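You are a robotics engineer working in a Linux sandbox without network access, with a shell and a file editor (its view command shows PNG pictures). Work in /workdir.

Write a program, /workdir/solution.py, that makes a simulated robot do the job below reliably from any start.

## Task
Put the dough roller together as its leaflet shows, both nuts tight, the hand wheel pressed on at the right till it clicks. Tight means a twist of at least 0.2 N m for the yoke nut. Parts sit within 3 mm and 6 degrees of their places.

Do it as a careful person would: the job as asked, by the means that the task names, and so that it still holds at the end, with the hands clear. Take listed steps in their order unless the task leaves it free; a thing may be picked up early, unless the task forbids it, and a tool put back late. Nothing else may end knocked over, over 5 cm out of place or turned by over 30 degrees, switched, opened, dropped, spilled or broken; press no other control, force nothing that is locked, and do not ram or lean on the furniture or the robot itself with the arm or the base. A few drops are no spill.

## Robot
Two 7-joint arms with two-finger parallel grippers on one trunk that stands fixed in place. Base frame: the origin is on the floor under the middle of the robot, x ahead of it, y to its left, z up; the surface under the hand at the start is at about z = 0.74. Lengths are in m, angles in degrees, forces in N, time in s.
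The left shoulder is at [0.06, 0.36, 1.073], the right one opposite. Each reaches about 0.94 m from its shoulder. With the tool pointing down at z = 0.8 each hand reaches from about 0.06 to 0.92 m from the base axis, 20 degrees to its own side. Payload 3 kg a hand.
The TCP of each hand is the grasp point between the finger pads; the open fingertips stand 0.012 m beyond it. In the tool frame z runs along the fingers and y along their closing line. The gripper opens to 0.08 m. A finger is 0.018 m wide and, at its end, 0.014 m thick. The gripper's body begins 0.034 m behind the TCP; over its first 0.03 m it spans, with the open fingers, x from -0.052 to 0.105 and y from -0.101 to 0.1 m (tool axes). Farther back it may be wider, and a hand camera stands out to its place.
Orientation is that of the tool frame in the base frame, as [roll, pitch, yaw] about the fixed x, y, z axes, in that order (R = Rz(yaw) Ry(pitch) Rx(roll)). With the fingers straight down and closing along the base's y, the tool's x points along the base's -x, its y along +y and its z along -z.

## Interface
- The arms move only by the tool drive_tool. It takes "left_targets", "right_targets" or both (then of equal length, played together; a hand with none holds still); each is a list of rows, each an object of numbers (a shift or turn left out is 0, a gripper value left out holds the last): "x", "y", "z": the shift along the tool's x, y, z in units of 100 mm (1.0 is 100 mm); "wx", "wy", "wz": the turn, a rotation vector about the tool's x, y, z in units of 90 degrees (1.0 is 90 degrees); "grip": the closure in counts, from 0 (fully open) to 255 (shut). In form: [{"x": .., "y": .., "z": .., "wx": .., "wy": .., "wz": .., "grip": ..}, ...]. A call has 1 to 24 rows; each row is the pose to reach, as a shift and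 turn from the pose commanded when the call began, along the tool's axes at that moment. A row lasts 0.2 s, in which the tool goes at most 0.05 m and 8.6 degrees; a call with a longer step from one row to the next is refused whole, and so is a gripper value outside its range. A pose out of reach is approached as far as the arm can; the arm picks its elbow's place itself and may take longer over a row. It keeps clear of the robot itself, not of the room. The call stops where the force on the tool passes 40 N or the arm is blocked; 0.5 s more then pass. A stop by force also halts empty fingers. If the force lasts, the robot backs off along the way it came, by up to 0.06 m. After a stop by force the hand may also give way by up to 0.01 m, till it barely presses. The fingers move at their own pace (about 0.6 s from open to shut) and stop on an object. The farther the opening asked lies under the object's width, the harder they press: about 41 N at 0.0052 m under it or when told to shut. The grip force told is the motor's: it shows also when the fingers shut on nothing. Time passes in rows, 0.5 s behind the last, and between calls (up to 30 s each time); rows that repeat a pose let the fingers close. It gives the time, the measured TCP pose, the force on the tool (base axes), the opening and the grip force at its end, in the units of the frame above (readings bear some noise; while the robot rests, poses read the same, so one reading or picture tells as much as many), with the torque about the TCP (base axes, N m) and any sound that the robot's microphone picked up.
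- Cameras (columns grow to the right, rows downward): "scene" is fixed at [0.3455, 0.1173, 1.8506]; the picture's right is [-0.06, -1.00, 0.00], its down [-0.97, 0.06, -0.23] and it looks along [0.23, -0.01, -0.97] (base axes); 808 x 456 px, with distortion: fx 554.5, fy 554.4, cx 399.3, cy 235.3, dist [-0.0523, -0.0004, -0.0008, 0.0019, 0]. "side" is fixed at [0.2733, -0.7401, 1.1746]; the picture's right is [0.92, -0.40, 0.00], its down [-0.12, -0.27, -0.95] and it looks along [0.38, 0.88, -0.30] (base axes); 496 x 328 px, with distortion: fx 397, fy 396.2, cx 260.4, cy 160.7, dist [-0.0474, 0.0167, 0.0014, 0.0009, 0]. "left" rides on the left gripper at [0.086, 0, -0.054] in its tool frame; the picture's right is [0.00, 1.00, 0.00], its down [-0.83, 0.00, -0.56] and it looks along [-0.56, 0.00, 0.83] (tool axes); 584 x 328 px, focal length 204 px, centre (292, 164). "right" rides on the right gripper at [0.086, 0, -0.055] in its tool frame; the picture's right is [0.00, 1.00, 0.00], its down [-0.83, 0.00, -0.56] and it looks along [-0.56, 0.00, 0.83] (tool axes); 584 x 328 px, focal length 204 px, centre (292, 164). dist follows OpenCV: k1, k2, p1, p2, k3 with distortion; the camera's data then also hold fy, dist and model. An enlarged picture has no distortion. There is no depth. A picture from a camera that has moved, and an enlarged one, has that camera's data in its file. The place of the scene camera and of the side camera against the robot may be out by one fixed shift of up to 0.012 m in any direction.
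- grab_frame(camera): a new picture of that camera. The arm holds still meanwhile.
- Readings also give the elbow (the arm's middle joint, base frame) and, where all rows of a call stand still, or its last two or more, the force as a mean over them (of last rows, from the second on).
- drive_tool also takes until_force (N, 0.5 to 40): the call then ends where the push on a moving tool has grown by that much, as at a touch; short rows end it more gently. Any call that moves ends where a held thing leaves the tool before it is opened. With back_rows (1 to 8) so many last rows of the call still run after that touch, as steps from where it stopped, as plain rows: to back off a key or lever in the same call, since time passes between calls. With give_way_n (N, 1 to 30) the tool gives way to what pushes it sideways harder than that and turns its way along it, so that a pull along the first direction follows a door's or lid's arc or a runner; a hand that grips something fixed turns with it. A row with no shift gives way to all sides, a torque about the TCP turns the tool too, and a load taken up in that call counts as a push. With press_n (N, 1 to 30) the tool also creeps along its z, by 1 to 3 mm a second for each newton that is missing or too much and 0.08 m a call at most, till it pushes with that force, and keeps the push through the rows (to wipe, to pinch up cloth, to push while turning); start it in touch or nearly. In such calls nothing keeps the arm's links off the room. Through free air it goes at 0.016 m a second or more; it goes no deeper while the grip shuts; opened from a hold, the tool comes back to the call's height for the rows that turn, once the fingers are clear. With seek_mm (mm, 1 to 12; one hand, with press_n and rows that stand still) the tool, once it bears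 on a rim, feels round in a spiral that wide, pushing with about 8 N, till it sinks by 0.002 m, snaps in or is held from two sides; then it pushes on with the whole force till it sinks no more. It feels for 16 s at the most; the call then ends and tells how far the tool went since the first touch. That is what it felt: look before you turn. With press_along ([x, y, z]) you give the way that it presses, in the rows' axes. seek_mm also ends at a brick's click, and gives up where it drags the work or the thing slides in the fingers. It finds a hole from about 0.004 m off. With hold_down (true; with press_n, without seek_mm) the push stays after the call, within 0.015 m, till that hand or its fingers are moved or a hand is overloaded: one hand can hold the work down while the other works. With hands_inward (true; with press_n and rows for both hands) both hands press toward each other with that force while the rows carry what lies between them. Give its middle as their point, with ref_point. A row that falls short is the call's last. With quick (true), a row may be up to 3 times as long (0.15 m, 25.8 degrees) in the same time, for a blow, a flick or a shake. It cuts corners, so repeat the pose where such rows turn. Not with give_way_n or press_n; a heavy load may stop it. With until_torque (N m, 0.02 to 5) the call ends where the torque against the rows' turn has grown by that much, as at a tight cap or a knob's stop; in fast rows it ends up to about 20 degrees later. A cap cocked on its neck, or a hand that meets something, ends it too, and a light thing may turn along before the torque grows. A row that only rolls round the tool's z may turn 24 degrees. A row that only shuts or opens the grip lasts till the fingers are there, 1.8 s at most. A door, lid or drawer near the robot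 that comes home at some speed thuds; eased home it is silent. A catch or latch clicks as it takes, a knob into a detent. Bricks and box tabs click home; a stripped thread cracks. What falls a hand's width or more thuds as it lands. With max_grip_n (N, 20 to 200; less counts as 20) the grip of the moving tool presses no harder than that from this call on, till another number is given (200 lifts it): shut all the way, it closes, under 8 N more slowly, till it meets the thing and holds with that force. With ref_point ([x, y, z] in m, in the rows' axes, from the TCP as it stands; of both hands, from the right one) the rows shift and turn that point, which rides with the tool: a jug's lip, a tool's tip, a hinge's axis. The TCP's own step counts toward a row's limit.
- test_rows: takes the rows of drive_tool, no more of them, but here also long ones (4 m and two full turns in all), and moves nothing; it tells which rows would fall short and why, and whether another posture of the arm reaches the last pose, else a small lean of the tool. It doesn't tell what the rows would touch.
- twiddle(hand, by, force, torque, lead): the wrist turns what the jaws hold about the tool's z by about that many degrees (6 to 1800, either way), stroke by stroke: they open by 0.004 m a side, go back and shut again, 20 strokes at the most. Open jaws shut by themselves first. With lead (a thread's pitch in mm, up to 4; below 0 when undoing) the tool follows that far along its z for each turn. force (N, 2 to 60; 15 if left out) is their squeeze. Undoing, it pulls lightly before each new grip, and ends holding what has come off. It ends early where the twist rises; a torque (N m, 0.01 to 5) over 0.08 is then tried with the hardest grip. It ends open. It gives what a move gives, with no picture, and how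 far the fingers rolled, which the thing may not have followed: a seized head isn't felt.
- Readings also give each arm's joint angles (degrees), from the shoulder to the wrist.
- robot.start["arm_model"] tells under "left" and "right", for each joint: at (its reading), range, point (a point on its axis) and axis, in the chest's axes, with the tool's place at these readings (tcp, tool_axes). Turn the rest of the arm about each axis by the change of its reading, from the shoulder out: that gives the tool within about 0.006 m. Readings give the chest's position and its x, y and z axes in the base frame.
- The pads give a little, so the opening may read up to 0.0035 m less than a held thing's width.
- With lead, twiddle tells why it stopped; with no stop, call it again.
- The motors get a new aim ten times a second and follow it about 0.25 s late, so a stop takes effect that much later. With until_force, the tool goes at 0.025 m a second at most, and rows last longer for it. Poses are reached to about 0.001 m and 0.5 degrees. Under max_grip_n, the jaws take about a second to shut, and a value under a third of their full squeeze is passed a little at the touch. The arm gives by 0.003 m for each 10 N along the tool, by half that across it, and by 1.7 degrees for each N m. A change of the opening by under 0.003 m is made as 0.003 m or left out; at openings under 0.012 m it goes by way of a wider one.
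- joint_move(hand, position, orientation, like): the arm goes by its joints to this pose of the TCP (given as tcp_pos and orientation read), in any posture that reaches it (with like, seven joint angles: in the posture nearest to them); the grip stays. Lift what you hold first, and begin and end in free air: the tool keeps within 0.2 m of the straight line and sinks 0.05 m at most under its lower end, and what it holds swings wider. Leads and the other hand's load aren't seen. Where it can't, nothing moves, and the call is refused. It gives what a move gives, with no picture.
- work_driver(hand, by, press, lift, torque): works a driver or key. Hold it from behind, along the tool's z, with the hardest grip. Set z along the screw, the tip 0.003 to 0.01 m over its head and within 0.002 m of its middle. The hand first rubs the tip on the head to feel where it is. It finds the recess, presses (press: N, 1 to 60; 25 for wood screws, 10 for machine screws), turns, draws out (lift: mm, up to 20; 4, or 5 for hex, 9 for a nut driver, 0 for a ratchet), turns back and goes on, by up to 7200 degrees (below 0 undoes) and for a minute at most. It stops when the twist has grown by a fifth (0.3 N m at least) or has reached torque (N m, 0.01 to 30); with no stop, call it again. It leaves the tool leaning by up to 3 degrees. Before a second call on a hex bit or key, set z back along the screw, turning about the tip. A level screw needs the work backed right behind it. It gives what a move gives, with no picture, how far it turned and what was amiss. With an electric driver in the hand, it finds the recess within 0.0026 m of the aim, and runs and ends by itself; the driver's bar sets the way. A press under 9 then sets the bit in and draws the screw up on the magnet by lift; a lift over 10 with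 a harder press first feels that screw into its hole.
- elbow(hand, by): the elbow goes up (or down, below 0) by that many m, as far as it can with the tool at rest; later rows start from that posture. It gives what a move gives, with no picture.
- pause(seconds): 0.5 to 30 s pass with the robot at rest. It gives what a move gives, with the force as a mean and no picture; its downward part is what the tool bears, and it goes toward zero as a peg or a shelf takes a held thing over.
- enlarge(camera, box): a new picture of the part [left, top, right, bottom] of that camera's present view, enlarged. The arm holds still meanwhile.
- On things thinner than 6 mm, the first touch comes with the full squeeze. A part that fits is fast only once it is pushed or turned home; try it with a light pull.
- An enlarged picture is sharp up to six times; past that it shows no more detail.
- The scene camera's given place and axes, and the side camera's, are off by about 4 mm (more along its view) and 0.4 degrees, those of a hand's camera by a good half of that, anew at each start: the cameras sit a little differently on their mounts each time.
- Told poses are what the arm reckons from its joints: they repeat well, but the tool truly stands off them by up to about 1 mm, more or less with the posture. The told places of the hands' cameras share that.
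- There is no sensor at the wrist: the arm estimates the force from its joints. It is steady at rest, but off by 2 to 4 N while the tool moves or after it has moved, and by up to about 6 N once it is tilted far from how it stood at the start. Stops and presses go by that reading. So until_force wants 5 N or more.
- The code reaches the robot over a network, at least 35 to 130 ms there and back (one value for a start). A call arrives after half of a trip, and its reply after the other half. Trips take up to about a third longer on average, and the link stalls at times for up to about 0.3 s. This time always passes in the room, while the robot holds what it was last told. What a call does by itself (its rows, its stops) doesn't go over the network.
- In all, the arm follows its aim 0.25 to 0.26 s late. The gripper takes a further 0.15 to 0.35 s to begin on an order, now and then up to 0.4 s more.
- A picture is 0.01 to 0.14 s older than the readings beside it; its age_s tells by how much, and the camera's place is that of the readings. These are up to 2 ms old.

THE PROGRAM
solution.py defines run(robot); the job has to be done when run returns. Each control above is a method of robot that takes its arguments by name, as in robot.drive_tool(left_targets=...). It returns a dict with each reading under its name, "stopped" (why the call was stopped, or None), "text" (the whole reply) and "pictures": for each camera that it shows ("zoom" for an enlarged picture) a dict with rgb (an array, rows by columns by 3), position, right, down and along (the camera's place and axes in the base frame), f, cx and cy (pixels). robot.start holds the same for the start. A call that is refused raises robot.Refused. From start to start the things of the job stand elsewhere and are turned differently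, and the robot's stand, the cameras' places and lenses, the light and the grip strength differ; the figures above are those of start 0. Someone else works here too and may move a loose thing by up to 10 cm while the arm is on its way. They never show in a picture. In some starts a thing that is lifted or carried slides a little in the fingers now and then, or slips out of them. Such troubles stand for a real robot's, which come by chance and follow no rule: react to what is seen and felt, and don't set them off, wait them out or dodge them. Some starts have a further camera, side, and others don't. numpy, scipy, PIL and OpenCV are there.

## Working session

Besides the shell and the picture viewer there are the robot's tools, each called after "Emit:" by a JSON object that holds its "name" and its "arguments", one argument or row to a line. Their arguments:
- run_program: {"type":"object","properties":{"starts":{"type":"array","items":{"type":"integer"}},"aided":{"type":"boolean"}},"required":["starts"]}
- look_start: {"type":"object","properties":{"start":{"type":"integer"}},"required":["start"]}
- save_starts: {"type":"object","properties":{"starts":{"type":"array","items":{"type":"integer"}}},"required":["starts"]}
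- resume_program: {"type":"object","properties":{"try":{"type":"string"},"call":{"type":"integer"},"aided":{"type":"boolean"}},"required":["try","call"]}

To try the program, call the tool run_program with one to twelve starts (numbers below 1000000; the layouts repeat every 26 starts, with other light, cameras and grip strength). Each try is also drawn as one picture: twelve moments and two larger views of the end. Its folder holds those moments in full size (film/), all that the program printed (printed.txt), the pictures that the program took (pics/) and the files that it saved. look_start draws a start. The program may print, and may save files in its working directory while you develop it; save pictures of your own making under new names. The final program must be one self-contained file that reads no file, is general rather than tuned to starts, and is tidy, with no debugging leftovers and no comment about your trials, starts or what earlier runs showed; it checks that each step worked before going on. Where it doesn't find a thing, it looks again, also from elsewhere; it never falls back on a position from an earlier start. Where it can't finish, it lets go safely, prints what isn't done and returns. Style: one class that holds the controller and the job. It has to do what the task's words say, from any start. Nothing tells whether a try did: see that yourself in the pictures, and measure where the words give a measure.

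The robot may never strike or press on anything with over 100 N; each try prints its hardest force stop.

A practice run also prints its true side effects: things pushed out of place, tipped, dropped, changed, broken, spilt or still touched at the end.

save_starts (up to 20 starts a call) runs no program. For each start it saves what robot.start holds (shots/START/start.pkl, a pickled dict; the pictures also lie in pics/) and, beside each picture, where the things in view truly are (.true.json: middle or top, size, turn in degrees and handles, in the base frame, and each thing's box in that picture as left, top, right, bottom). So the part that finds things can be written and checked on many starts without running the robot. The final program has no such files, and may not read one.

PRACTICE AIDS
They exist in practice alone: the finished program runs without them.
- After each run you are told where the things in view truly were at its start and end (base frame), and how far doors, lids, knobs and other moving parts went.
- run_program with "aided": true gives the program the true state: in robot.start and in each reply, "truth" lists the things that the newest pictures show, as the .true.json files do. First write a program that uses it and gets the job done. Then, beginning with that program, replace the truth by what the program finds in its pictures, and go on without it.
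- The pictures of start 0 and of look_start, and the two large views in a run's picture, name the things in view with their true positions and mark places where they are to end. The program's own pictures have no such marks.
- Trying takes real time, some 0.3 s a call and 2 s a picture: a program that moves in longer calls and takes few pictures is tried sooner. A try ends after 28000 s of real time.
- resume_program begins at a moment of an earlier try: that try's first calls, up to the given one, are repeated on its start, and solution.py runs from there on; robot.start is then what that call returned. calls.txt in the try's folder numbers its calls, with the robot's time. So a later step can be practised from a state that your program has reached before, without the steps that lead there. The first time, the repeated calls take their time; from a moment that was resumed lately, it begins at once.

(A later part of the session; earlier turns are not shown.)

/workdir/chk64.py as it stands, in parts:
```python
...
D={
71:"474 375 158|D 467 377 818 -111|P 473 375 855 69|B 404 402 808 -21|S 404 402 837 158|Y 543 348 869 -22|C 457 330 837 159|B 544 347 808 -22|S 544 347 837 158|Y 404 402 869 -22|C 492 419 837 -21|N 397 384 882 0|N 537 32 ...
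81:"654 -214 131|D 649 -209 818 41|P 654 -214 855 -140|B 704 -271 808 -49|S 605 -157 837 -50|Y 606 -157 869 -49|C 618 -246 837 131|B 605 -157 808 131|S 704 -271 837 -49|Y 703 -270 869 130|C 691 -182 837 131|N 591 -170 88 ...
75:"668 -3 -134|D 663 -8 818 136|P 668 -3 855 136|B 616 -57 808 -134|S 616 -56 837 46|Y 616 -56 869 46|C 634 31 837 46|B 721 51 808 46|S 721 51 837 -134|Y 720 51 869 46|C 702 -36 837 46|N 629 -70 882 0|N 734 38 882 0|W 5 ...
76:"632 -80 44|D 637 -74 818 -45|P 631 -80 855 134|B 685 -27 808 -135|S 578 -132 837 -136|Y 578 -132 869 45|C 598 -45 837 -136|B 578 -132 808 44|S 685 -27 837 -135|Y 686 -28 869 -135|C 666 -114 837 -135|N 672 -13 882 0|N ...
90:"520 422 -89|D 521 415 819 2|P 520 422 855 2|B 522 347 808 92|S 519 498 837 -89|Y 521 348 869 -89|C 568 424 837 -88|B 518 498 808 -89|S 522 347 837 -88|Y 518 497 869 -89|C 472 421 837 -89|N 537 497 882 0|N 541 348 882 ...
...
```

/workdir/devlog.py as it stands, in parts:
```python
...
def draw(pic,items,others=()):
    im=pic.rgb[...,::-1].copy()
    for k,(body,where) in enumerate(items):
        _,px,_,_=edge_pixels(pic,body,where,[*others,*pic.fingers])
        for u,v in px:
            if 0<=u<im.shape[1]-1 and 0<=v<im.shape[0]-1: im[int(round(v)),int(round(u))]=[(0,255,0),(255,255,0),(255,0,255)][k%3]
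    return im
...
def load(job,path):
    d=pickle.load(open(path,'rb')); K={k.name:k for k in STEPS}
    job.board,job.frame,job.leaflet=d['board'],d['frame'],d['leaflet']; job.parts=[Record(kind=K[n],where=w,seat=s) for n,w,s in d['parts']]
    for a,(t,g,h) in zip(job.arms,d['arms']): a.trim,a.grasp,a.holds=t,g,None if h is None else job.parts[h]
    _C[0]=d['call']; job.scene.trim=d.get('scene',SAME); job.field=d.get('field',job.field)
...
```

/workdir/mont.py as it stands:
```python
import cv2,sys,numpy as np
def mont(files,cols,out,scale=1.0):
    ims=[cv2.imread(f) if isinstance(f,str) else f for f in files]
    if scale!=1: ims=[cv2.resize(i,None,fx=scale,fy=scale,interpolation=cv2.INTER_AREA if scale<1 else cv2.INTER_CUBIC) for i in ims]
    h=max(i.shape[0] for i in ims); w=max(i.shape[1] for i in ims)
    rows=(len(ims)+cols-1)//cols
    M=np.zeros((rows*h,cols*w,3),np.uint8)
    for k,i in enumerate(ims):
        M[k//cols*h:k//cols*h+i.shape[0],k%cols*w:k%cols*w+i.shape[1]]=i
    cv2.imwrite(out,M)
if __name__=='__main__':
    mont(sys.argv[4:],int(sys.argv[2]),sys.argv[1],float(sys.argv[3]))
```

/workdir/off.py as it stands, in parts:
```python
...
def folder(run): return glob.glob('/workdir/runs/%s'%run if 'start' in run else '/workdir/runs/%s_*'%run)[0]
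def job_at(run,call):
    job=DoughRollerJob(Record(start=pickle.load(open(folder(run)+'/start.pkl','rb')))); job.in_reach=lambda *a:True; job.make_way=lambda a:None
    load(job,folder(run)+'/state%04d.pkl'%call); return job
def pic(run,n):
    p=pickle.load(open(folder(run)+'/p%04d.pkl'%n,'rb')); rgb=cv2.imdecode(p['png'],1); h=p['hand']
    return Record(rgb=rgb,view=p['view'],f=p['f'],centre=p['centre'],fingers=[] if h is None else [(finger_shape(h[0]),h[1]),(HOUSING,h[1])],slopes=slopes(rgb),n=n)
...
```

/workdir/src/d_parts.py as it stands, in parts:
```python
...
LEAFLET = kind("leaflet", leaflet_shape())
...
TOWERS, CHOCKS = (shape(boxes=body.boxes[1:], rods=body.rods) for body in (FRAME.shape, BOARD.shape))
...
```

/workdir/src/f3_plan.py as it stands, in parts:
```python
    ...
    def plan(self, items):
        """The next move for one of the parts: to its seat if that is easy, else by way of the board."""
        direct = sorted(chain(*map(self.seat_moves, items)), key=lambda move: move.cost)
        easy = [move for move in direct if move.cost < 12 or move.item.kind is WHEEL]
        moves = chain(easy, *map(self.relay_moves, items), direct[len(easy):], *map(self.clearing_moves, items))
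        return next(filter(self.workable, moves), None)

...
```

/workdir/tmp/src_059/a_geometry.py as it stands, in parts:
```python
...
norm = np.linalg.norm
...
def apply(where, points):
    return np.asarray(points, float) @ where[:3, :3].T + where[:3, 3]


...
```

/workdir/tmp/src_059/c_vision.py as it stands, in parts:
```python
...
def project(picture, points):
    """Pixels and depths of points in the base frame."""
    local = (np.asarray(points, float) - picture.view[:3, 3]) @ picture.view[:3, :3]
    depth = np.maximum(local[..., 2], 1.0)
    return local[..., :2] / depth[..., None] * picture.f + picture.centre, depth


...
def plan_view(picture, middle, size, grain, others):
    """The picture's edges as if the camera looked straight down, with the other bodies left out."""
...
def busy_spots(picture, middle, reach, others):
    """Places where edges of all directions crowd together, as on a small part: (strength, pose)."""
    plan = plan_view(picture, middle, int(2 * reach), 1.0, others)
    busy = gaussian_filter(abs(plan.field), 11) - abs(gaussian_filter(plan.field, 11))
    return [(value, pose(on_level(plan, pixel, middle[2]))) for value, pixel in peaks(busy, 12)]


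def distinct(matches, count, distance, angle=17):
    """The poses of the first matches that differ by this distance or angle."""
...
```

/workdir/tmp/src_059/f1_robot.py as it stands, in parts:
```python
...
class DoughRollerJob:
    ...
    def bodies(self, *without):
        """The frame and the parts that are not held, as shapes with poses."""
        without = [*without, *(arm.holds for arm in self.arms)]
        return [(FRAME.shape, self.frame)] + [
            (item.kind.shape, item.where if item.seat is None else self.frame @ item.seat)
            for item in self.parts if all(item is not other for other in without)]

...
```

```bash
cd /workdir && head -c 400 chk58.py; python3 - <<'EOF'
import numpy as np,re
ts=[]
for f in ('chk.py','chk58.py','chk64.py'): ts+=re.findall(r'"([^"]*\|D [^"]*)"',open(f).read())
W=[];D=[];WD=[]
for t in ts:
    f,*ps=t.split('|'); F=np.array(list(map(float,f.split()))[:2]); P={p.split()[0]:np.array(list(map(float,p.split()[1:4]))) for p in ps}
    if 'W' in P and 'D' in P: W.append(np.linalg.norm(P['W'][:2]-F)); D.append(np.linalg.norm(P['D'][:2]-F)); WD.append(np.linalg.norm(P['W'][:2]-P['D'][:2]))
print(len(W),np.mean(W),np.std(W),np.mean(D),np.std(D),np.mean(WD),np.std(WD)); print(np.round(sorted(W),1))
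EOF
sed -n '/> press #778/,$p' runs/064_start94/log.txt | sed -n '13,40p' | cut -c1-150; for s in 71 75 76 90; do echo == $s; sed -n '/> press/,$p' runs/064_start$s/log.txt | grep -B3 -A6 "heard: snap" | cut -c1-150; done
```

```text
from chk import check
for s,t in {
83:"474 420 -90|D 475 413 818 1|P 475 421 855 -180|B 475 345 808 91|S 475 346 837 -89|Y 475 346 869 90|C 522 421 837 91|B 474 496 808 -89|S 474 496 837 -89|Y 474 495 869 -90|C 426 420 837 -90|N 494 346 882 0|N 493 496 882 0|W 476 311 818 1",
67:"599 1 -38|D 605 -4 818 53|P 600 1 855 53|B 539 47 808 142|S 539 46 837 142|Y 659 -45 869 -38|C 570 -37 837 -38|B 659 -433 109.86246089649225 0.42317810210537815 7.561077608596296 0.4042755621071424 102.32422843442977 0.3404580183648424
[109.  109.  109.2 109.2 109.2 109.4 109.6 109.6 109.6 109.6 109.6 109.7
 109.8 109.8 109.8 109.8 110.  110.  110.  110.  110.  110.1 110.1 110.1
 110.2 110.2 110.3 110.3 110.3 110.3 110.4 110.5 110.6]
     . 790  (577.6 -51.0 825.8 | 179.8 -29.5 90.3) F [-5.4, -18.3, 1.5] T [-0.18, -0.14, 0.08] w 0.0 
     ! 791 drive_tool right  heard: snap
     . 791  (577.2 -49.8 825.9 | 179.8 -29.5 90.4) F [-7.5, -21.2, 3.4] T [-0.23, -0.05, 0.13] w 0.0 
 > check_seat #792 t1139
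    fit276 p793 frame 0.53/30 (575.9 70.7 752.5 | 0.2 -0.1 -89.5) d [-0.74 -0.33  0.16 -0.01  0.    0.04] n1
    fit277 p793 frame 0.53/31 (575.7 70.8 752.5 | 0.2 -0.1 -89.4) d [-0.91 -0.54  0.16 -0.01  0.01  0.22] n1
    fit278 p793 hand wheel 0.09/37 (577.0 -29.8 819.5 | 5.2 -0.1 -89.5) d [-1.2   0.43  0.07  0.01 -0.05  0.04] n9
    fit279 p793 hand wheel 0.45/74 (577.1 -29.8 819.6 | -49.0 -0.2 -89.5) d [ -0.04   0.19   0.14 -54.14  -0.01  -0.  ] n3
 < check_seat [-1.24  0.6   0.26] cpu 1.2
> withdraw #793 t1139
== 71
   . 718  (347.3 393.4 836.3 | 139.9 -11.8 -11.0) F [-13.0, -2.0, -0.7] T [0.46, 0.11, 0.29] w 10.9 
   . 719  (347.6 392.7 836.2 | 140.0 -11.7 -10.9) F [-15.5, 1.0, 1.4] T [0.38, 0.15, 0.34] w 10.9 
   . 720  (347.7 392.7 836.2 | 140.0 -11.7 -10.9) F [-18.1, 0.8, 2.3] T [0.42, 0.13, 0.32] w 10.9 
   ! 721 drive_tool left  heard: snap
   . 721  (347.9 392.4 836.2 | 140.0 -11.7 -11.1) F [-23.4, 3.2, 2.4] T [0.33, 0.13, 0.15] w 10.9 
  . 722  (347.5 392.7 836.0 | 140.0 -11.7 -11.5) F [-0.4, -4.7, -0.1] T [0.28, -0.01, 0.15] w 17.0 
> confirm #723 t1124
 > check_seat #723 t1124
    fit259 p724 frame 0.34/18 (472.1 374.9 752.0 | 0.0 -0.1 158.3) d [-0.36  0.15 -0.02 -0.   -0.   -0.  ] n1
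    fit260 p724 frame 0.34/18 (472.1 374.9 752.0 | 0.0 -0.1 158.2) d [-0.35  0.2  -0.02 -0.   -0.   -0.03] n1
== 75
   . 735  (608.7 -114.7 814.1 | 151.0 0.3 -134.4) F [-6.4, -7.7, 3.2] T [-0.13, -0.02, 0.09] w 10.9 
   . 736  (609.3 -114.3 813.9 | 151.1 0.2 -134.3) F [-8.3, -9.9, 3.7] T [-0.16, -0.12, 0.17] w 10.9 
   . 737  (609.8 -114.0 813.9 | 151.1 0.2 -134.2) F [-8.4, -12.0, 1.6] T [-0.05, 0.01, 0.25] w 11.1 
   ! 738 drive_tool right  heard: snap
   . 738  (610.4 -113.6 813.8 | 151.0 0.1 -134.5) F [-11.8, -12.9, 2.9] T [-0.12, 0.0, 0.15] w 10.9 
  . 739  (609.7 -113.8 813.8 | 151.0 0.2 -134.6) F [0.0, -0.1, 2.4] T [-0.16, -0.11, -0.12] w 16.8 
> confirm #740 t1176
 > check_seat #740 t1176
    fit254 p741 frame 0.42/37 (669.3 -0.9 752.2 | 0.3 0.0 -134.3) d [-0.59 -0.29 -0.2  -0.    0.    0.08] n1
    fit255 p741 frame 0.42/38 (669.2 -0.7 752.1 | 0.3 0.0 -134.1) d [-0.63 -0.45 -0.3  -0.    0.01  0.21] n1
== 76
   . 790  (693.4 31.8 817.3 | 152.5 -0.8 45.0) F [7.1, 8.4, -1.7] T [0.27, 0.09, 0.2] w 10.7 
   . 791  (692.1 32.0 817.4 | 152.5 -0.9 45.2) F [9.8, 10.4, -1.8] T [0.13, 0.04, 0.36] w 10.7 
   . 792  (691.9 32.1 817.5 | 152.6 -1.0 45.2) F [10.8, 11.3, -1.9] T [0.15, 0.06, 0.36] w 10.7 
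   ! 793 drive_tool right  heard: snap
   . 793  (691.1 31.9 818.1 | 152.6 -1.1 45.1) F [13.5, 13.7, -2.5] T [0.25, 0.11, 0.21] w 10.7 
  . 794  (691.7 31.9 817.7 | 152.7 -1.1 45.1) F [-0.9, 0.1, 0.8] T [0.07, 0.02, -0.03] w 16.6 
> confirm #795 t1226
 > check_seat #795 t1226
    fit256 p796 frame 0.36/24 (632.0 -81.3 752.2 | 0.0 0.1 44.6) d [ 0.58 -0.35  0.    0.    0.01  0.05] n1
    fit257 p796 frame 0.36/25 (632.1 -81.4 752.2 | 0.0 0.1 44.7) d [ 0.55 -0.51  0.02 -0.    0.    0.17] n1
== 90
   . 656  (557.7 300.6 823.6 | 179.2 -14.5 91.8) F [0.9, -10.6, -3.3] T [-0.31, -0.45, 0.05] w 10.9 
   . 657  (557.9 301.1 823.9 | 179.2 -14.4 91.8) F [1.3, -13.5, -2.8] T [-0.38, -0.4, 0.1] w 10.9 
   . 658  (558.0 301.2 823.9 | 179.1 -14.3 91.8) F [1.6, -15.8, -2.2] T [-0.33, -0.41, 0.12] w 10.9 
   ! 659 drive_tool left  heard: snap
   . 659  (558.5 301.8 824.0 | 179.1 -14.4 91.6) F [2.3, -19.4, -3.0] T [-0.28, -0.37, 0.13] w 10.9 
  . 660  (558.3 301.1 823.8 | 179.1 -14.4 91.5) F [0.4, -0.1, -0.2] T [-0.07, -0.27, -0.06] w 16.8 
> confirm #661 t986
 > check_seat #661 t986
    fit226 p662 frame 0.32/8 (520.9 422.9 752.8 | 0.1 -0.0 -88.4) d [-0.21  0.53 -0.02  0.   -0.    0.01] n1
    fit227 p662 frame 0.29/9 (521.9 423.7 752.8 | 0.1 -0.0 -89.2) d [-0.92  1.63 -0.01  0.   -0.   -0.75] n1
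```

```bash
cd /workdir && f(){ awk -v a="#$2 " -v b="#$3 " 'index($0,a)&&!on{on=1} on{print} on&&index($0,b){exit}' runs/064_start$1/log.txt | grep -v "fit[0-9]* p[0-9]* frame\|test_rows" | sed 's/ wrist err.*//' | cut -c1-170 | head -${4:-40}; }; grep -n "> plan\|> review" runs/064_start92/log.txt | tail -5 | cut -c1-100; sed -n "$(grep -n 'insert FAILED' runs/064_start92/log.txt | cut -d: -f1 | awk '{print $1-32","$1}')p" runs/064_start92/log.txt | sed 's/ wrist err.*//' | cut -c1-170; echo ======; sed -n "$(grep -n 'travel FAILED' runs/064_start91/log.txt | tail -1 | cut -d: -f1 | awk '{print $1-5","$1+3}')p" runs/064_start91/log.txt | sed 's/ wrist err.*//' | cut -c1-200;  sed -n "$(grep -n 'sight FAILED' runs/064_start91/log.txt | tail -1 | cut -d: -f1 | awk '{print $1-8","$1+3}')p" runs/064_start91/log.txt | sed 's/ wrist err.*//' | cut -c1-200
```

```text
670:> plan #537 t831 [<chute (502.9 204.8 758.7 | 0.0 0.0 161.9)>, <chute (309.4 601.4 758.7 | 0.0 0
709:> plan #562 t860 [<chute (309.4 601.4 758.7 | 0.0 0.0 75.5)>]
730:> review #582 t882
738:> plan_held #596 t888 <move chute left cost 1.8 lift 1.4 w 14/30 grasp (52.0 -19.4 12.0 | -180.0
766:> plan #611 t907 [<hand wheel (546.0 32.8 791.3 | 0.0 0.0 -90.3)>]
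 < sight True cpu 1.1
   . 558 9 (457.6 411.3 851.6 | 179.9 -8.6 -119.3) F [-0.3, 0.1, 0.9] T [-0.03, -0.09, 0.2] w 13.3 
   feel left 0.6 [ 0.2   0.53 -0.09]
   . 559 9 (457.5 411.0 847.4 | 179.8 -8.4 -119.3) F [0.3, 2.1, 1.4] T [0.11, -0.09, 0.24] w 13.3 
   feel left 1.2 [ 0.27  0.23 -1.19]
  . 560  (457.6 411.0 846.2 | -179.7 -8.5 -119.3) F [-0.1, -0.7, 1.1] T [0.19, -0.04, 0.24] w 19.2 
> confirm #561 t860
 > check_seat #561 t860
    fit189 p562 frame 0.63/57 (380.0 379.0 751.8 | 0.2 -0.0 150.7) d [ 0.32  0.44 -0.2  -0.01  0.01 -0.04] n1
    fit190 p562 frame 0.62/56 (380.0 379.0 751.8 | 0.2 -0.0 150.7) d [ 0.35  0.46 -0.24 -0.01  0.01 -0.06] n1
    fit191 p562 chute 0.75/126 (404.3 421.2 836.8 | 0.2 -0.1 150.8) d [-0.47 -0.45  0.45 -0.01 -0.03  0.03] n7
 < check_seat [-0.47 -0.45  0.45] cpu 0.3
> plan #562 t860 [<chute (309.4 601.4 758.7 | 0.0 0.0 75.5)>]
< plan <move chute left cost 1.8 lift 1.4 w 14/30 grasp (52.0 -19.4 12.0 | -180.0 -16.0 90.0) to S(0.0 48.0 84.7 | 0.0 0.0 180.0)> cpu 0.4
   . 566  (456.7 410.8 916.4 | -179.6 -8.5 -119.3) F [0.5, -0.2, 0.0] T [0.07, 0.04, 0.0] w 30.4 
> locate #570 t868 left <chute (309.4 601.4 758.7 | 0.0 0.0 75.5)>
   fit192 p571 chute 0.84/195 (306.3 602.8 758.9 | -0.0 -0.0 75.5) d [ 0.63  3.42  0.23 -0.03 -0.03  0.03] n4
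   fit193 p571 chute 0.83/196 (306.3 602.8 759.0 | -0.0 -0.1 75.5) d [ 0.01  0.02  0.07 -0.02 -0.05  0.01] n2
   rec194 p571 chute 0.83/196 (306.3 602.8 759.0 | -0.0 -0.1 75.5)
> take #571 t868
   . 573 9 (338.5 648.0 771.0 | 179.9 -16.0 165.6) F [0.6, 0.2, -0.1] T [-0.11, 0.05, 0.16] w 30.4 
   feel left 0.5 [ 0.53 -0.08  0.08]
   . 574  (338.5 648.0 771.0 | 179.9 -16.0 165.6) F [0.2, 0.1, -0.3] T [-0.04, -0.03, 0.11] w 13.3 
   . 575 16 (338.2 648.1 800.8 | 179.8 -16.0 165.6) F [0.4, -0.3, -1.0] T [0.12, -0.03, 0.21] w 13.3 
   feel left 0.4 [-0.31 -0.06  0.2 ]
> insert #575 t876
 > sight #580 t882
    fit195 p581 chute 0.67/134 (357.7 338.0 899.2 | -0.6 -0.2 -29.1) d [ 0.57  0.88  0.08 -0.54 -0.01  0.15] n1
    fit196 p581 chute 0.68/136 (357.8 338.1 899.4 | -0.7 -0.4 -29.0) d [ 0.59  1.02  0.23 -0.6  -0.16  0.27] n36
    fit197 p581 frame 0.18/-28 (380.0 377.2 751.7 | 0.2 -0.0 150.9) d [-0.88  1.49 -0.15 -0.03 -0.    0.16] n1
    fit198 p581 frame 0.29/47 (381.5 380.8 751.4 | 0.2 -0.0 150.8) d [-0.38 -2.3  -0.42 -0.01  0.02  0.03] n1
 < sight False cpu 1.1
< insert FAILED cpu 1.2
======
   . 355  (376.0 18.7 768.1 | -180.0 -15.0 59.3) F [1.7, -0.4, -1.6] T [0.02, 0.12, -0.01] w 59.0 
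   . 356 16 (376.1 19.2 797.9 | -180.0 -15.0 59.3) F [0.8, -0.8, -1.3] T [0.02, 0.03, 0.0] w 59.0 
   feel left 0.5 [ 0.38 -0.34  0.2 ]
> insert #356 t380
    ! 358 drive_tool left stopped in row 7 (left hand): the held thing left the tool; the commanded pose is now the measured one 
 < travel FAILED cpu 0.1 left (502.4 329.0 907.8 | -180.0 -15.1 120.0)
< insert FAILED cpu 0.1
> review #358 t382
 > find_frame #358 t382
 > locate #366 t385 scene <nut (449.9 155.8 760.1 | 0.0 0.0 0.0)>
    fit178 p367 nut 0.65/64 (449.9 155.8 760.1 | 0.0 0.0 0.0) d [ 0.03 -0.08  0.    0.    0.    0.  ] n4
 > find_parts #367 t385
  > search #367 t385
> plan_held #375 t385 <move yoke left cost 0.7 lift 0.0 w 60/76 grasp (-2.6 0.0 9.7 | 180.0 -15.0 -0.0) to S(75.0 0.0 116.6 | 0.0 0.0 180.0)> 0
< plan_held <move yoke left cost 0.4 lift 0.0 w 60/76 grasp (-2.3 -0.0 9.3 | 180.0 -15.0 -0.0) to S(75.0 0.0 116.6 | 0.0 0.0 180.0)> cpu 2.0
> insert #375 t385
 > sight #379 t395
 < sight FAILED cpu 0.0
< insert FAILED cpu 0.1
> fell_in #379 t395
 > confirm #380 t396
```

```bash
cd /workdir && grep -n "bearing" runs/064_start95/log.txt | head -60 | cut -c1-150 | awk 'NR%1==0' | grep -v "fit[0-9]" | head -50
```

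```text
31:    rec022 p59 bearing 0.20/-8 (371.6 94.1 772.5 | 108.4 7.8 109.0)
32:    rec023 p60 bearing 0.69/67 (643.8 713.4 751.4 | -0.9 90.0 0.0)
33:    rec024 p61 bearing 0.15/-16 (471.6 136.0 768.4 | 90.0 0.0 31.3)
34:    rec025 p62 bearing 0.08/16 (539.4 322.0 781.0 | -79.0 78.1 100.2)
35:    rec026 p63 bearing 0.06/-7 (241.0 761.7 762.1 | 111.7 -18.9 83.1)
36:    rec027 p64 bearing 0.12/13 (240.1 168.1 756.1 | 16.0 68.6 -163.3)
37:    rec028 p65 bearing 0.03/-1 (470.8 300.1 777.4 | -90.0 90.0 0.0)
38:    rec029 p66 bearing 0.69/68 (643.7 713.3 751.4 | -0.8 90.0 0.0)
39:    rec030 p67 bearing 0.10/8 (240.1 622.9 758.5 | -37.4 63.9 140.3)
40:    rec031 p68 bearing 0.06/12 (201.5 472.9 756.1 | -40.3 74.5 136.9)
44:    rec034 p78 bearing 0.10/3 (220.3 890.4 758.4 | -127.5 64.9 55.2)
45:    rec035 p79 bearing 0.08/5 (195.0 699.2 751.4 | -163.0 90.0 15.5)
46:    rec036 p80 bearing 0.10/2 (220.7 867.2 758.0 | -131.7 66.8 51.3)
47:    rec037 p81 bearing 0.08/8 (221.3 733.1 758.1 | 144.1 71.3 -37.1)
48:    rec038 p82 bearing 0.04/-26 (185.3 739.8 751.4 | -153.1 90.0 -119.7)
49:    rec039 p83 bearing 0.02/-33 (202.1 802.6 751.4 | 97.1 90.0 135.3)
50:    rec040 p84 bearing 0.04/-0 (220.9 841.1 757.9 | -134.4 68.2 47.9)
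51:    rec041 p85 bearing 0.02/-20 (408.9 740.5 768.4 | 90.1 -0.0 9.8)
52:    rec042 p86 bearing 0.07/12 (471.6 724.9 771.6 | 91.1 -21.3 178.7)
53:    rec043 p87 bearing 0.05/-8 (327.0 793.8 757.9 | -127.9 60.8 15.8)
55:    rec044 p92 bearing 0.20/9 (555.2 724.1 768.3 | 174.2 60.4 -7.9)
56:    rec045 p93 bearing 0.28/22 (633.8 720.2 756.5 | 94.2 61.7 -178.1)
57:    rec046 p94 bearing 0.09/1 (502.9 720.6 770.5 | -37.5 68.3 -39.7)
58:    rec047 p95 bearing 0.26/7 (488.4 723.4 765.4 | 179.4 64.9 -0.8)
59:    rec048 p96 bearing 0.24/7 (487.8 723.0 765.2 | 174.5 67.8 -6.8)
60:    rec049 p97 bearing 0.03/-3 (409.1 737.9 763.4 | 126.6 90.0 36.7)
61:    rec050 p98 bearing 0.66/49 (644.5 713.8 751.2 | -115.1 89.8 -114.6)
62:    rec051 p99 bearing 0.65/49 (644.5 713.8 751.2 | -115.0 89.8 -114.5)
63:    rec052 p100 bearing 0.05/-20 (463.2 601.2 773.6 | 72.5 -11.4 94.5)
64:    rec053 p101 bearing 0.01/-42 (595.1 789.5 751.3 | -74.6 90.0 -66.2)
66:    rec054 p107 bearing 0.09/-8 (201.4 516.7 759.5 | 64.5 2.1 -0.8)
67:    rec055 p108 bearing 0.05/-11 (183.9 541.3 759.8 | 115.3 -0.8 -179.9)
68:    rec056 p109 bearing 0.05/3 (414.1 459.1 777.4 | -78.0 89.9 -77.6)
69:    rec057 p110 bearing 0.09/-9 (240.9 469.7 755.8 | -178.0 64.4 -177.8)
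70:    rec058 p111 bearing 0.10/0 (242.5 474.5 758.1 | -147.9 57.3 -139.0)
71:    rec059 p112 bearing 0.04/-15 (232.6 423.3 751.4 | -56.0 90.0 84.2)
72:    rec060 p113 bearing 0.11/-12 (482.5 475.8 769.9 | -127.2 57.6 -79.1)
73:    rec061 p114 bearing 0.04/-16 (232.1 422.6 751.3 | 10.5 90.0 150.7)
74:    rec062 p115 bearing 0.01/-20 (266.8 606.8 760.4 | 121.4 -1.1 89.3)
75:    rec063 p116 bearing 0.02/-29 (410.3 551.6 769.9 | -127.1 66.4 -126.5)
77:    rec064 p123 bearing 0.16/2 (525.2 323.1 782.4 | 89.9 -0.1 130.3)
78:    rec065 p124 bearing 0.11/17 (524.1 450.1 780.9 | 171.3 72.5 -8.0)
79:    rec066 p125 bearing 0.09/4 (557.8 554.5 766.5 | 11.7 58.9 17.4)
80:    rec067 p126 bearing 0.02/11 (488.3 452.9 782.9 | 19.3 69.7 23.0)
81:    rec068 p127 bearing 0.16/-8 (429.4 425.0 777.4 | 119.1 90.0 160.2)
82:    rec069 p128 bearing 0.03/-9 (413.1 482.1 763.4 | -77.7 90.0 12.2)
83:    rec070 p129 bearing 0.15/-0 (486.6 570.9 768.9 | 42.4 66.9 43.1)
84:    rec071 p130 bearing 0.02/2 (448.7 479.2 769.8 | -139.9 68.4 -50.2)
85:    rec072 p131 bearing 0.09/-19 (463.8 311.9 776.6 | -179.9 -0.0 107.0)
86:    rec073 p132 bearing 0.02/-6 (508.5 575.8 768.8 | 35.7 68.8 135.0)
```

```bash
cd /workdir && grep -n "bearing" runs/064_start95/log.txt | awk '{ if ($0 ~ /\((6[0-4][0-9])\.[0-9] (6[1-5][0-9])\./) print }' | cut -c1-170 | head -20; sed -n '262,298p' runs/064_start95/log.txt | cut -c1-130 | grep -v "frame\|nut\|chute\|yoke\|spacer\|roller\|wheel"; grep -n "> search" runs/064_start95/log.txt | head -20 | cut -c1-60; sed -n 1,262p src/c_vision.py | grep -n "def busy_spots" -A28
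```

```text
296:     rec201 p363 bearing 0.54/60 (621.3 632.5 759.0 | 22.7 -18.1 129.0)
297:> plan #363 t401 [<bearing (621.3 632.5 759.0 | 22.7 -18.1 129.0)>]
300:> locate #370 t424 left <bearing (621.3 632.5 759.0 | 22.7 -18.1 129.0)>
301:   fit202 p371 bearing 0.59/81 (623.3 632.8 757.8 | 23.5 -21.7 129.6) d [-1.33 -1.93 -0.16  1.03 -3.19  1.92] n4
302:   fit203 p371 bearing 0.60/82 (623.4 632.8 757.6 | 23.5 -21.8 129.6) d [-0.17 -0.18 -0.1  -0.02 -0.04  0.09] n2
303:   rec204 p371 bearing 0.60/82 (623.4 632.8 757.6 | 23.5 -21.8 129.6)
304:> plan #371 t424 [<bearing (623.4 632.8 757.6 | 23.5 -21.8 129.6)>]
307:> locate #376 t433 left <bearing (623.4 632.8 757.6 | 23.5 -21.8 129.6)>
308:   fit205 p377 bearing 0.59/82 (623.5 633.0 758.0 | 23.8 -21.8 129.5) d [ 0.26  0.05  0.39  0.22 -0.01 -0.15] n4
309:   fit206 p377 bearing 0.59/82 (623.4 633.0 758.0 | 23.8 -21.8 129.5) d [ 0.03  0.03  0.02  0.01 -0.   -0.02] n2
310:   rec207 p377 bearing 0.58/80 (623.0 633.0 758.5 | 23.7 -21.8 129.4)
> review #333 t396
 > find_parts #348 t401
  > search #348 t401
     rec195 p357 bearing 0.07/7 (538.8 320.3 777.8 | 179.0 90.0 0.0)
     rec196 p358 bearing 0.06/-8 (241.0 761.6 762.0 | 111.7 -18.5 83.1)
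     rec197 p359 bearing 0.12/12 (240.1 168.0 756.1 | 15.9 68.6 -163.5)
     rec198 p360 bearing 0.09/8 (240.1 623.0 758.5 | -37.2 64.0 140.5)
     rec199 p361 bearing 0.06/13 (201.5 472.9 756.1 | -40.2 74.6 136.8)
     rec200 p362 bearing 0.03/0 (468.6 300.1 777.8 | -90.0 90.0 0.0)
     rec201 p363 bearing 0.54/60 (621.3 632.5 759.0 | 22.7 -18.1 129.0)
> plan #363 t401 [<bearing (621.3 632.5 759.0 | 22.7 -18.1 129.0)>]
< plan <move bearing left cost 7.2 lift 0.0 w 41/57 grasp (7.3 8.6 18.3 | 178.5 36.7 46.8) to (430.0 709.5 762.5 | 0.0 0.0 90.0)> 
21: > search #41 t46
43: > search #76 t77
54: > search #90 t93
65: > search #105 t109
76: > search #121 t128
87: > search #137 t148
96: > search #153 t168
107: > search #169 t185
118: > search #183 t202
129: > search #200 t223
140: > search #213 t236
151: > search #226 t250
162: > search #239 t264
289:  > search #348 t401
443:  > search #471 t545
949:  > search #876 t1220
232:def busy_spots(picture, middle, reach, others):
233-    """Places where edges of all directions crowd together, as on a small part: (strength, pose)."""
234-    plan = plan_view(picture, middle, int(2 * reach), 1.0, others)
235-    busy = gaussian_filter(abs(plan.field), 11) - abs(gaussian_filter(plan.field, 11))
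236-    return [(value, pose(on_level(plan, pixel, middle[2]))) for value, pixel in peaks(busy, 12)]
237-
238-
239-def distinct(matches, count, distance, angle=17):
240-    """The poses of the first matches that differ by this distance or angle."""
241-    poses = []
242-    for _, where in matches:
243-        if len(poses) < count and not any(np.less(gap(where, other), (distance, angle)).all() for other in poses):
244-            poses.append(where)
245-    return poses
246-
247-
248-def refit(pictures, what, guesses, slack, others=(), reaches=(3, 1.5, 0.8), axes=AXES):
249-    """Fit a kind of thing from each guess.
250-
251-    `slack` is for shifts across and along the last of the axes, and for turns likewise.
252-    """
253-    sightings = []
254-    for guess in guesses:
255-        spread = block_diag(axes, axes) * np.repeat(slack, (2, 1, 2, 1))
256-        if what.spin is not None:
257-            axis = guess[:3, :3] @ what.spin
258-            spread[3:] -= np.outer(axis, axis @ spread[3:])
259-        sightings.append(sighting(pictures, what, fit(pictures, what.shape, guess, spread, others, reaches), others))
260-    return likeliest(sightings)
```

```bash
cd /workdir && ls runs/064_start95/pics | head -20; python3 -c "
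import cv2
a=cv2.imread('runs/064_start95/film/00_0s.png'); print(a.shape)"
```

```text
000_left.json
000_left.png
000_right.json
000_right.png
000_scene.json
000_scene.png
000_side.json
000_side.png
001_zoom.json
001_zoom.png
002_zoom.json
002_zoom.png
010_zoom.json
010_zoom.png
011_zoom.json
011_zoom.png
017_zoom.json
017_zoom.png
023_zoom.json
023_zoom.png
(400, 640, 3)
```

```bash
cd /workdir && export OMP_NUM_THREADS=1 && ls runs/064_start95/state* | head -3 && cat > t58.py <<'EOF'
from off import *
run='064_start95'; job=job_at(run,int(sorted(glob.glob(folder(run)+'/state*'))[0][-8:-4]))
true=np.array([623,632.5,759.])
places = apply(job.board, list(product(range(-375, 376, 250), (-95, 140), [0])))
known=[(TOWERS, job.frame), (CHOCKS, job.board), job.leaflet, *job.bodies()[1:]]
ims=[]
for first,ns in (('scene',range(42,50)),('scene2',range(349,357)),('hand',[77,91,106,122,138,154,170,184])):
    allm=[]
    for n,place in zip(ns,places):
        p=pic(run,n); reach=160 if first=='hand' else 175
        ms=busy_spots(p,place+Z*15,reach,known); allm+=ms
        near=[(k,round(float(v),2),(w[:2,3]-true[:2]).round()) for k,(v,w) in enumerate(ms) if norm(w[:2,3]-true[:2])<25]
        if norm(place[:2]-true[:2])<220:
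            print(first,n,place.round(),'top',[round(float(v),2) for v,_ in ms],near)
            im=p.rgb[...,::-1].copy(); u=project(p,true)[0]; cv2.circle(im,tuple(int(x) for x in np.ravel(u)[:2]),30,(0,255,0),1)
            for k,(v,w) in enumerate(ms):
                u=np.ravel(project(p,w[:3,3])[0]); cv2.putText(im,str(k),(int(u[0]),int(u[1])),0,0.5,(0,0,255),2)
            ims.append(cv2.resize(im,(584,328)))
    if first!='hand': print([ (w[:2,3].round()) for w in distinct(sorted(allm,key=lambda m:-m[0]),16,20,360)])
cv2.imwrite('v/m.png',np.vstack([np.hstack(ims[k:k+2]) for k in range(0,len(ims)-1,2)]))
EOF
python3 t58.py
```

```text
runs/064_start95/state0250.pkl
runs/064_start95/state0273.pkl
runs/064_start95/state0300.pkl
scene 43 [585. 744. 752.] top [0.34, 0.26, 0.22, 0.21, 0.2, 0.18, 0.18, 0.17, 0.15, 0.14, 0.13, 0.13] [(0, 0.34, array([-16.,  -3.]))]
scene 45 [585. 494. 752.] top [0.42, 0.37, 0.3, 0.27, 0.2, 0.18, 0.15, 0.14, 0.14, 0.14, 0.13, 0.13] [(1, 0.37, array([-15.,  -4.]))]
[array([541., 334.]), array([236., 750.]), array([250., 189.]), array([248., 611.]), array([480., 319.]), array([219., 490.]), array([222., 590.]), array([608., 628.]), array([289., 263.]), array([246., 860.]), array([225., 818.]), array([245., 637.]), array([603.,   4.]), array([246., 832.]), array([247., 243.]), array([247., 491.])]
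scene2 350 [585. 744. 752.] top [0.35, 0.26, 0.22, 0.21, 0.2, 0.17, 0.16, 0.15, 0.13, 0.12, 0.06, 0.06] [(0, 0.35, array([-16.,  -3.]))]
scene2 352 [585. 494. 752.] top [0.42, 0.38, 0.33, 0.28, 0.2, 0.19, 0.17, 0.16, 0.15, 0.13, 0.13, 0.13] [(1, 0.38, array([-15.,  -5.]))]
[array([540., 333.]), array([236., 750.]), array([249., 188.]), array([219., 490.]), array([248., 608.]), array([481., 320.]), array([608., 627.]), array([222., 591.]), array([289., 254.]), array([226., 818.]), array([247., 858.]), array([246., 831.]), array([603.,   4.]), array([247., 490.]), array([248., 245.]), array([245., 152.])]
hand 91 [585. 744. 752.] top [0.33, 0.31, 0.26, 0.22, 0.19, 0.18, 0.18, 0.11, 0.1, 0.08, 0.08, 0.08] []
hand 122 [585. 494. 752.] top [0.41, 0.35, 0.24, 0.2, 0.2, 0.2, 0.19, 0.19, 0.16, 0.15, 0.13, 0.12] []
```

View /workdir/v/m.png

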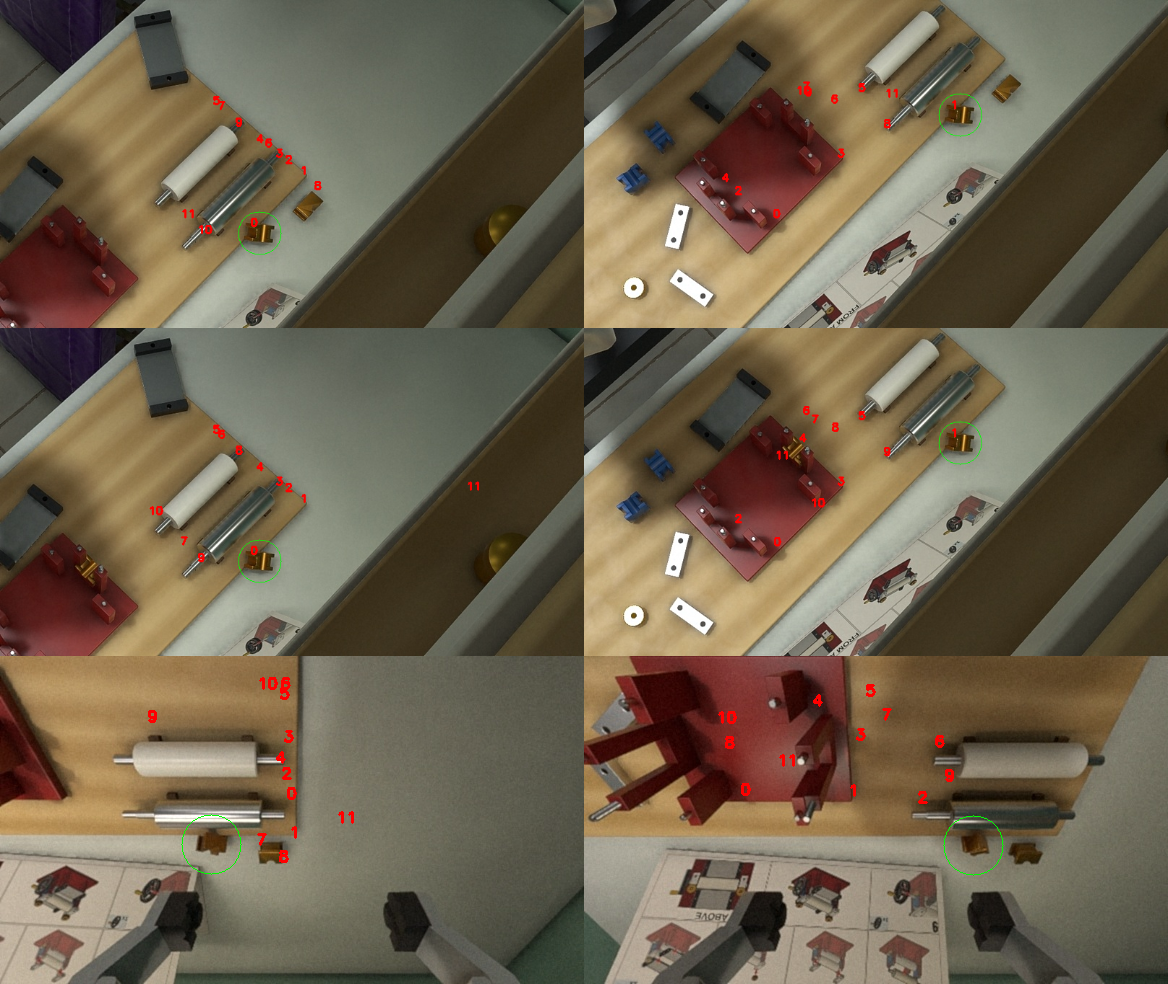

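```bash
cd /workdir && export OMP_NUM_THREADS=1 && sed -n '150,238p' src/c_vision.py && cat > t59.py <<'EOF'
from off import *
run='064_start95'; job=job_at(run,250)
true=np.array([623,632.5,759.])
places = apply(job.board, list(product(range(-375, 376, 250), (-95, 140), [0])))
known=[(TOWERS, job.frame), (CHOCKS, job.board), job.leaflet, *job.bodies()[1:]]
ims=[]
for n,place in ((91,places[1]),(122,places[3]),(45,places[3])):
    p=pic(run,n); plan=plan_view(p,place+Z*15,320,1.0,known)
    busy = gaussian_filter(abs(plan.field), 11) - abs(gaussian_filter(plan.field, 11))
    u=np.ravel(project(plan,true*(1,1,0)+Z*(place[2]+15))[0]).astype(int)
    a=np.clip(abs(plan.field)*120,0,255).astype(np.uint8); b=np.clip(busy*500,0,255).astype(np.uint8)
    im=cv2.cvtColor(np.vstack([a,b]),cv2.COLOR_GRAY2BGR); cv2.circle(im,(int(u[0]),int(u[1])),25,(0,255,0),1); ims.append(im)
cv2.imwrite('v/m.png',np.hstack(ims))
EOF
python3 t59.py
```

```text
    """Move a body till its edges lie on those in the pictures.

    The columns of `slack` are the shifts and turns that it may well make. With `camera_slack` the
    camera may move on its mount too, and the pictures' views are corrected.
    """
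    spread = block_diag(slack, np.diag(camera_slack))
    moved = np.zeros(12)
    for reach in reaches:
        probes = [(picture, probe(picture, body, where, others, reach)) for picture in pictures]
        probes = [(edge_rows(picture, found, where) @ spread, found) for picture, found in probes if found]
        step = np.zeros(12)
        for share in np.geomspace(0.5, 0.17, 7):
            normal, pull = np.eye(12), -moved
            for rows, found in probes:
                width = max(share * reach, 0.7 * found.grain, 0.15)
                near = found.weights * np.exp(-0.5 * ((found.offsets - (rows @ step)[:, None]) / width) ** 2)
                total = near.sum(1)
                weight = total / (total + 0.15) / (0.5 + 1.5 * found.grain) ** 2
                normal = normal + rows.T @ (rows * weight[:, None])
                pull = pull + rows.T @ (weight * (near * found.offsets).sum(1) / (total + 1e-9))
            step = np.linalg.solve(normal, pull)
        moved = moved + step
        step = spread @ step
        where = pose(where[:3, 3] + step[:3], turn(step[3:6], 1.0)[:3, :3] @ where[:3, :3])
        for picture in pictures if np.any(camera_slack) else ():
            picture.view = picture.view @ motion(step[6:])
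    return where


def paint(image, points, value):
    cv2.fillConvexPoly(image, cv2.convexHull(np.round(np.clip(points, -1e4, 1e4)).astype(np.int32)), float(value))


def lens(picture):
    """The matrix from a direction in the base frame to a pixel."""
    return np.c_[picture.f * AXES[:, :2], (*picture.centre, 1)] @ picture.view[:3, :3].T


def plan_view(picture, middle, size, grain, others):
    """The picture's edges as if the camera looked straight down, with the other bodies left out."""
    eye = picture.view[:3, 3]
    plan = Record(view=pose(eye, DOWN[:3, :3]), f=(eye[2] - middle[2]) / grain, centre=np.zeros(2))
    plan.centre = size / 2 - project(plan, middle)[0]
    warp = lens(plan) @ inv(lens(picture))
    rgb = cv2.GaussianBlur(picture.rgb, (0, 0), 0.35 * grain * picture.f / norm(middle - eye))
    free = cv2.warpPerspective(np.ones(rgb.shape[:2], np.uint8), warp, (size, size))
    free = cv2.erode(free, np.ones((5, 5)))
    for box in (box for body in (*others, *picture.fingers) for box in solids(*body)):
        if box[:, 2].max() < eye[2]:
            paint(free, project(plan, box)[0], 0)
    plan.field = edge_field(cv2.warpPerspective(rgb, warp, (size, size))) * cv2.erode(free, np.ones((3, 3)))
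    return plan


def peaks(image, count):
    """The highest local maxima: (value, pixel)."""
    rows, columns = np.nonzero(image == cv2.dilate(image, np.ones((3, 3))))
    order = np.argsort(-image[rows, columns])[:count]
    return zip(image[rows, columns][order], np.c_[columns, rows][order])


def scan(picture, body, guesses, reach, grain, others=()):
    """Slide each guessed pose up to `reach` mm over the picture; give (match, pose), the best first."""
    span = int(reach / grain) + 1
    size = fft.next_fast_len(int(2.5 * body.radius / grain) + 2 * span + 8)
    plan = plan_view(picture, guesses[0][:3, 3], size, grain, others)
    spectrum = fft.fft2(plan.field)
    results = []
    for guess in guesses:
        _, pixels, _, normals = edge_pixels(plan, body, guess)
        cells = np.round(pixels).astype(int) % size
        template = np.zeros((size, size), np.complex64)
        rarity = 1 / dot(normals @ (normals.T @ normals), normals)
        template[cells[:, 1], cells[:, 0]] = (normals @ (1, 1j)) ** 2 * rarity
        match = fft.ifft2(spectrum * fft.fft2(template).conj()).real
        match = np.roll(match, span, (0, 1))[:2 * span + 1, :2 * span + 1]
        for value, pixel in peaks(match / (abs(template).sum() + 20 * rarity.mean()), 3):
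            place = on_level(plan, project(plan, guess[:3, 3])[0] + pixel - span, guess[2, 3])
            results.append((value, pose(place, guess[:3, :3])))
    return sorted(results, key=lambda result: -result[0])


def busy_spots(picture, middle, reach, others):
    """Places where edges of all directions crowd together, as on a small part: (strength, pose)."""
    plan = plan_view(picture, middle, int(2 * reach), 1.0, others)
    busy = gaussian_filter(abs(plan.field), 11) - abs(gaussian_filter(plan.field, 11))
    return [(value, pose(on_level(plan, pixel, middle[2]))) for value, pixel in peaks(busy, 12)]
```

View /workdir/v/m.png

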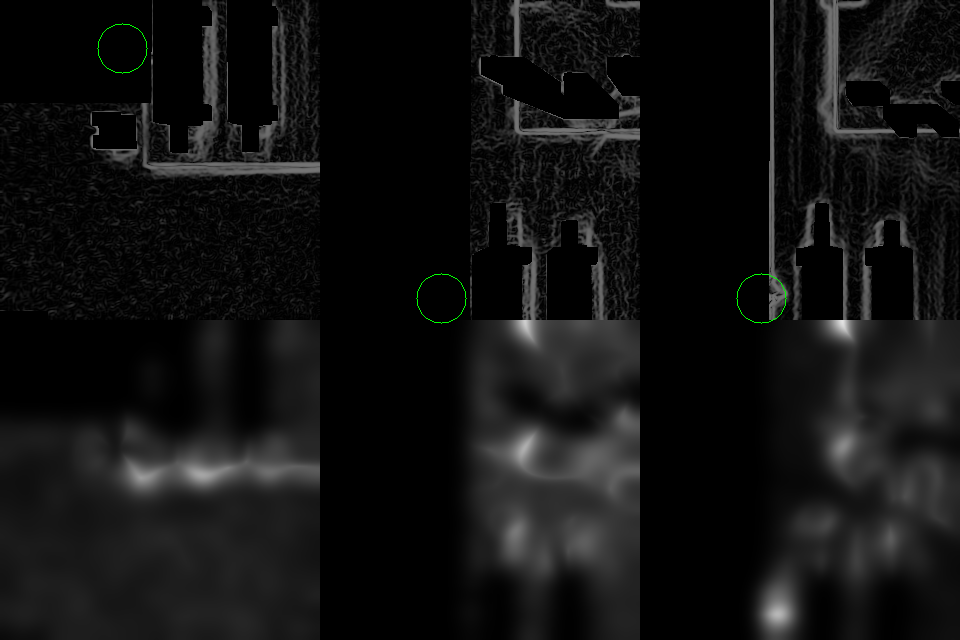

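```bash
cd /workdir && for r in runs/064_* runs/058_*; do echo "$r $(grep ' leaflet ' $r/log.txt | grep fit | awk '{print $4}' | tr '\n' ' ') $(grep ' leaflet ' $r/log.txt | grep fit | tail -1 | sed 's/.*(\(.*\)).*/\1/')"; done; sed -n 1,22p runs/064_start95/log.txt | cut -c1-150
```

```text
runs/064_start71 0.10/32 0.07/19 -0.00/-2 0.27/19  605.1 212.8 740.0 | 0.0 0.0 -90.2
runs/064_start75 0.12/39 0.28/16  825.5 -73.2 740.0 | 0.0 0.0 -134.3
runs/064_start76 0.33/70  744.1 -173.7 740.0 | 0.0 0.0 -122.3
runs/064_start81 0.34/30  790.1 -263.2 740.0 | 0.0 0.0 -132.9
runs/064_start90 0.39/62  704.5 404.1 740.0 | 0.0 0.0 -91.8
runs/064_start91 0.38/25  636.9 461.0 740.0 | 0.0 0.0 -90.6
runs/064_start92 0.33/28  662.4 270.5 740.0 | 0.0 0.0 -89.1
runs/064_start93 0.41/70  772.2 -149.8 740.0 | 0.0 0.0 -130.3
runs/064_start94 0.13/34 0.25/29  751.7 48.7 740.0 | 0.0 0.0 -86.3
runs/064_start95 0.05/129 0.17/33 0.04/-7 0.05/-15  667.2 392.6 740.0 | 0.0 0.0 -94.7
runs/058_start64 0.21/7  709.0 403.1 740.0 | 0.0 0.0 -92.3
runs/058_start65 0.15/34 0.27/38  631.4 348.3 740.0 | 0.0 0.0 -91.0
runs/058_start66 0.21/37  637.5 287.4 740.0 | 0.0 0.0 -88.6
runs/058_start67 0.29/57  764.2 -133.1 740.0 | 0.0 0.0 -129.9
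runs/058_start77 0.32/14  649.0 427.5 740.0 | 0.0 0.0 -89.3
runs/058_start78 0.12/29 0.53/68  855.3 105.4 740.0 | 0.0 0.0 -88.0
runs/058_start79 0.15/29 0.41/67  747.5 -181.5 740.0 | 0.0 0.0 -132.0
runs/058_start82 0.26/24  855.7 -69.5 740.0 | 0.0 0.0 -138.8
runs/058_start83 0.16/-14 0.44/83  622.7 434.2 740.0 | 0.0 0.0 -89.4
runs/058_start84 0.19/37 0.14/64 0.09/-8 0.44/47  654.4 410.3 740.0 | 0.0 0.0 -92.1
runs/058_start87 0.38/52  853.4 -74.0 740.0 | 0.0 0.0 -140.3
runs/058_start88 0.28/18  815.2 -137.7 740.0 | 0.0 0.0 -131.3
> calibrate #0 t0 left
> calibrate #1 t0 right
> find_board #2 t0
> find_leaflet #9 t11
   fit001 p10 leaflet 0.05/129 (681.9 379.8 740.0 | 0.0 0.0 -90.0) d [28.14 -4.56  0.    0.    0.    0.34] n3
   fit002 p15 leaflet 0.17/33 (611.4 390.4 740.0 | 0.0 0.0 -89.8) d [  7.83 -56.68   0.     0.     0.     5.5 ] n3
   fit003 p20 leaflet 0.04/-7 (598.3 262.0 740.0 | 0.0 0.0 -99.9) d [-0.86 -1.5   0.    0.    0.   -0.62] n3
   fit004 p25 leaflet 0.05/-15 (667.2 392.6 740.0 | 0.0 0.0 -94.7) d [ 0.47 -1.35  0.    0.    0.    0.6 ] n3
> find_frame #25 t28
   fit005 p30 frame 0.60/235 (466.4 364.9 752.0 | 0.0 0.0 -90.1) d [ 0.65 -0.2   0.    0.    0.    0.25] n1
   fit006 p30 frame 0.57/217 (466.3 364.9 752.0 | 0.0 0.0 89.9) d [-0.68  0.26  0.    0.    0.    0.24] n1
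   fit007 p31 frame 0.60/234 (466.4 364.8 752.0 | 0.0 0.0 -90.1) d [0.7  4.27 0.   0.   0.   0.24] n1
   fit008 p31 frame 0.58/216 (466.3 364.8 752.0 | 0.0 0.0 89.9) d [-0.73 -4.22  0.    0.    0.    0.23] n1
> align_scene #31 t35
   fit009 p36 frame 0.63/450 (474.3 370.4 751.5 | 0.0 0.0 -89.8) d [ 2.   -1.11 -0.49  0.    0.    0.22] n1
   fit010 p36 frame 0.60/418 (474.3 370.4 751.5 | 0.0 0.0 90.2) d [-2.    1.1  -0.53  0.    0.    0.22] n1
 > find_frame #36 t41
    fit011 p40 frame 0.60/233 (466.4 364.9 752.0 | 0.0 0.0 -90.1) d [ 0.03  0.04  0.    0.    0.   -0.01] n1
    fit012 p40 frame 0.57/216 (466.4 364.8 752.0 | 0.0 0.0 89.9) d [-0.06  0.01  0.    0.    0.   -0.01] n1
> find_parts #40 t44
 > search #41 t46
    rec013 p50 drive roller 0.45/67 (563.4 645.4 771.5 | 0.0 0.0 -89.9)
```

```bash
cd /workdir && export OMP_NUM_THREADS=1 && cat > t60.py <<'EOF'
from off import *
ims=[]
for run,ns in (('064_start95',(1,2,3,4)),('064_start71',(1,2,3,4))):
    for n in ns:
        d=pickle.load(open(folder(run)+'/fit%03d.pkl'%n,'rb')); p=pic(run,d['pics'][0])
        ims.append(cv2.resize(draw(p,[(LEAFLET.shape,d['where'])]),(584,328),interpolation=cv2.INTER_AREA))
cv2.imwrite('v/m.png',np.vstack([np.hstack(ims[k:k+2]) for k in range(0,len(ims)-1,2)]))
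EOF
python3 t60.py
```

```text
(no output)
```

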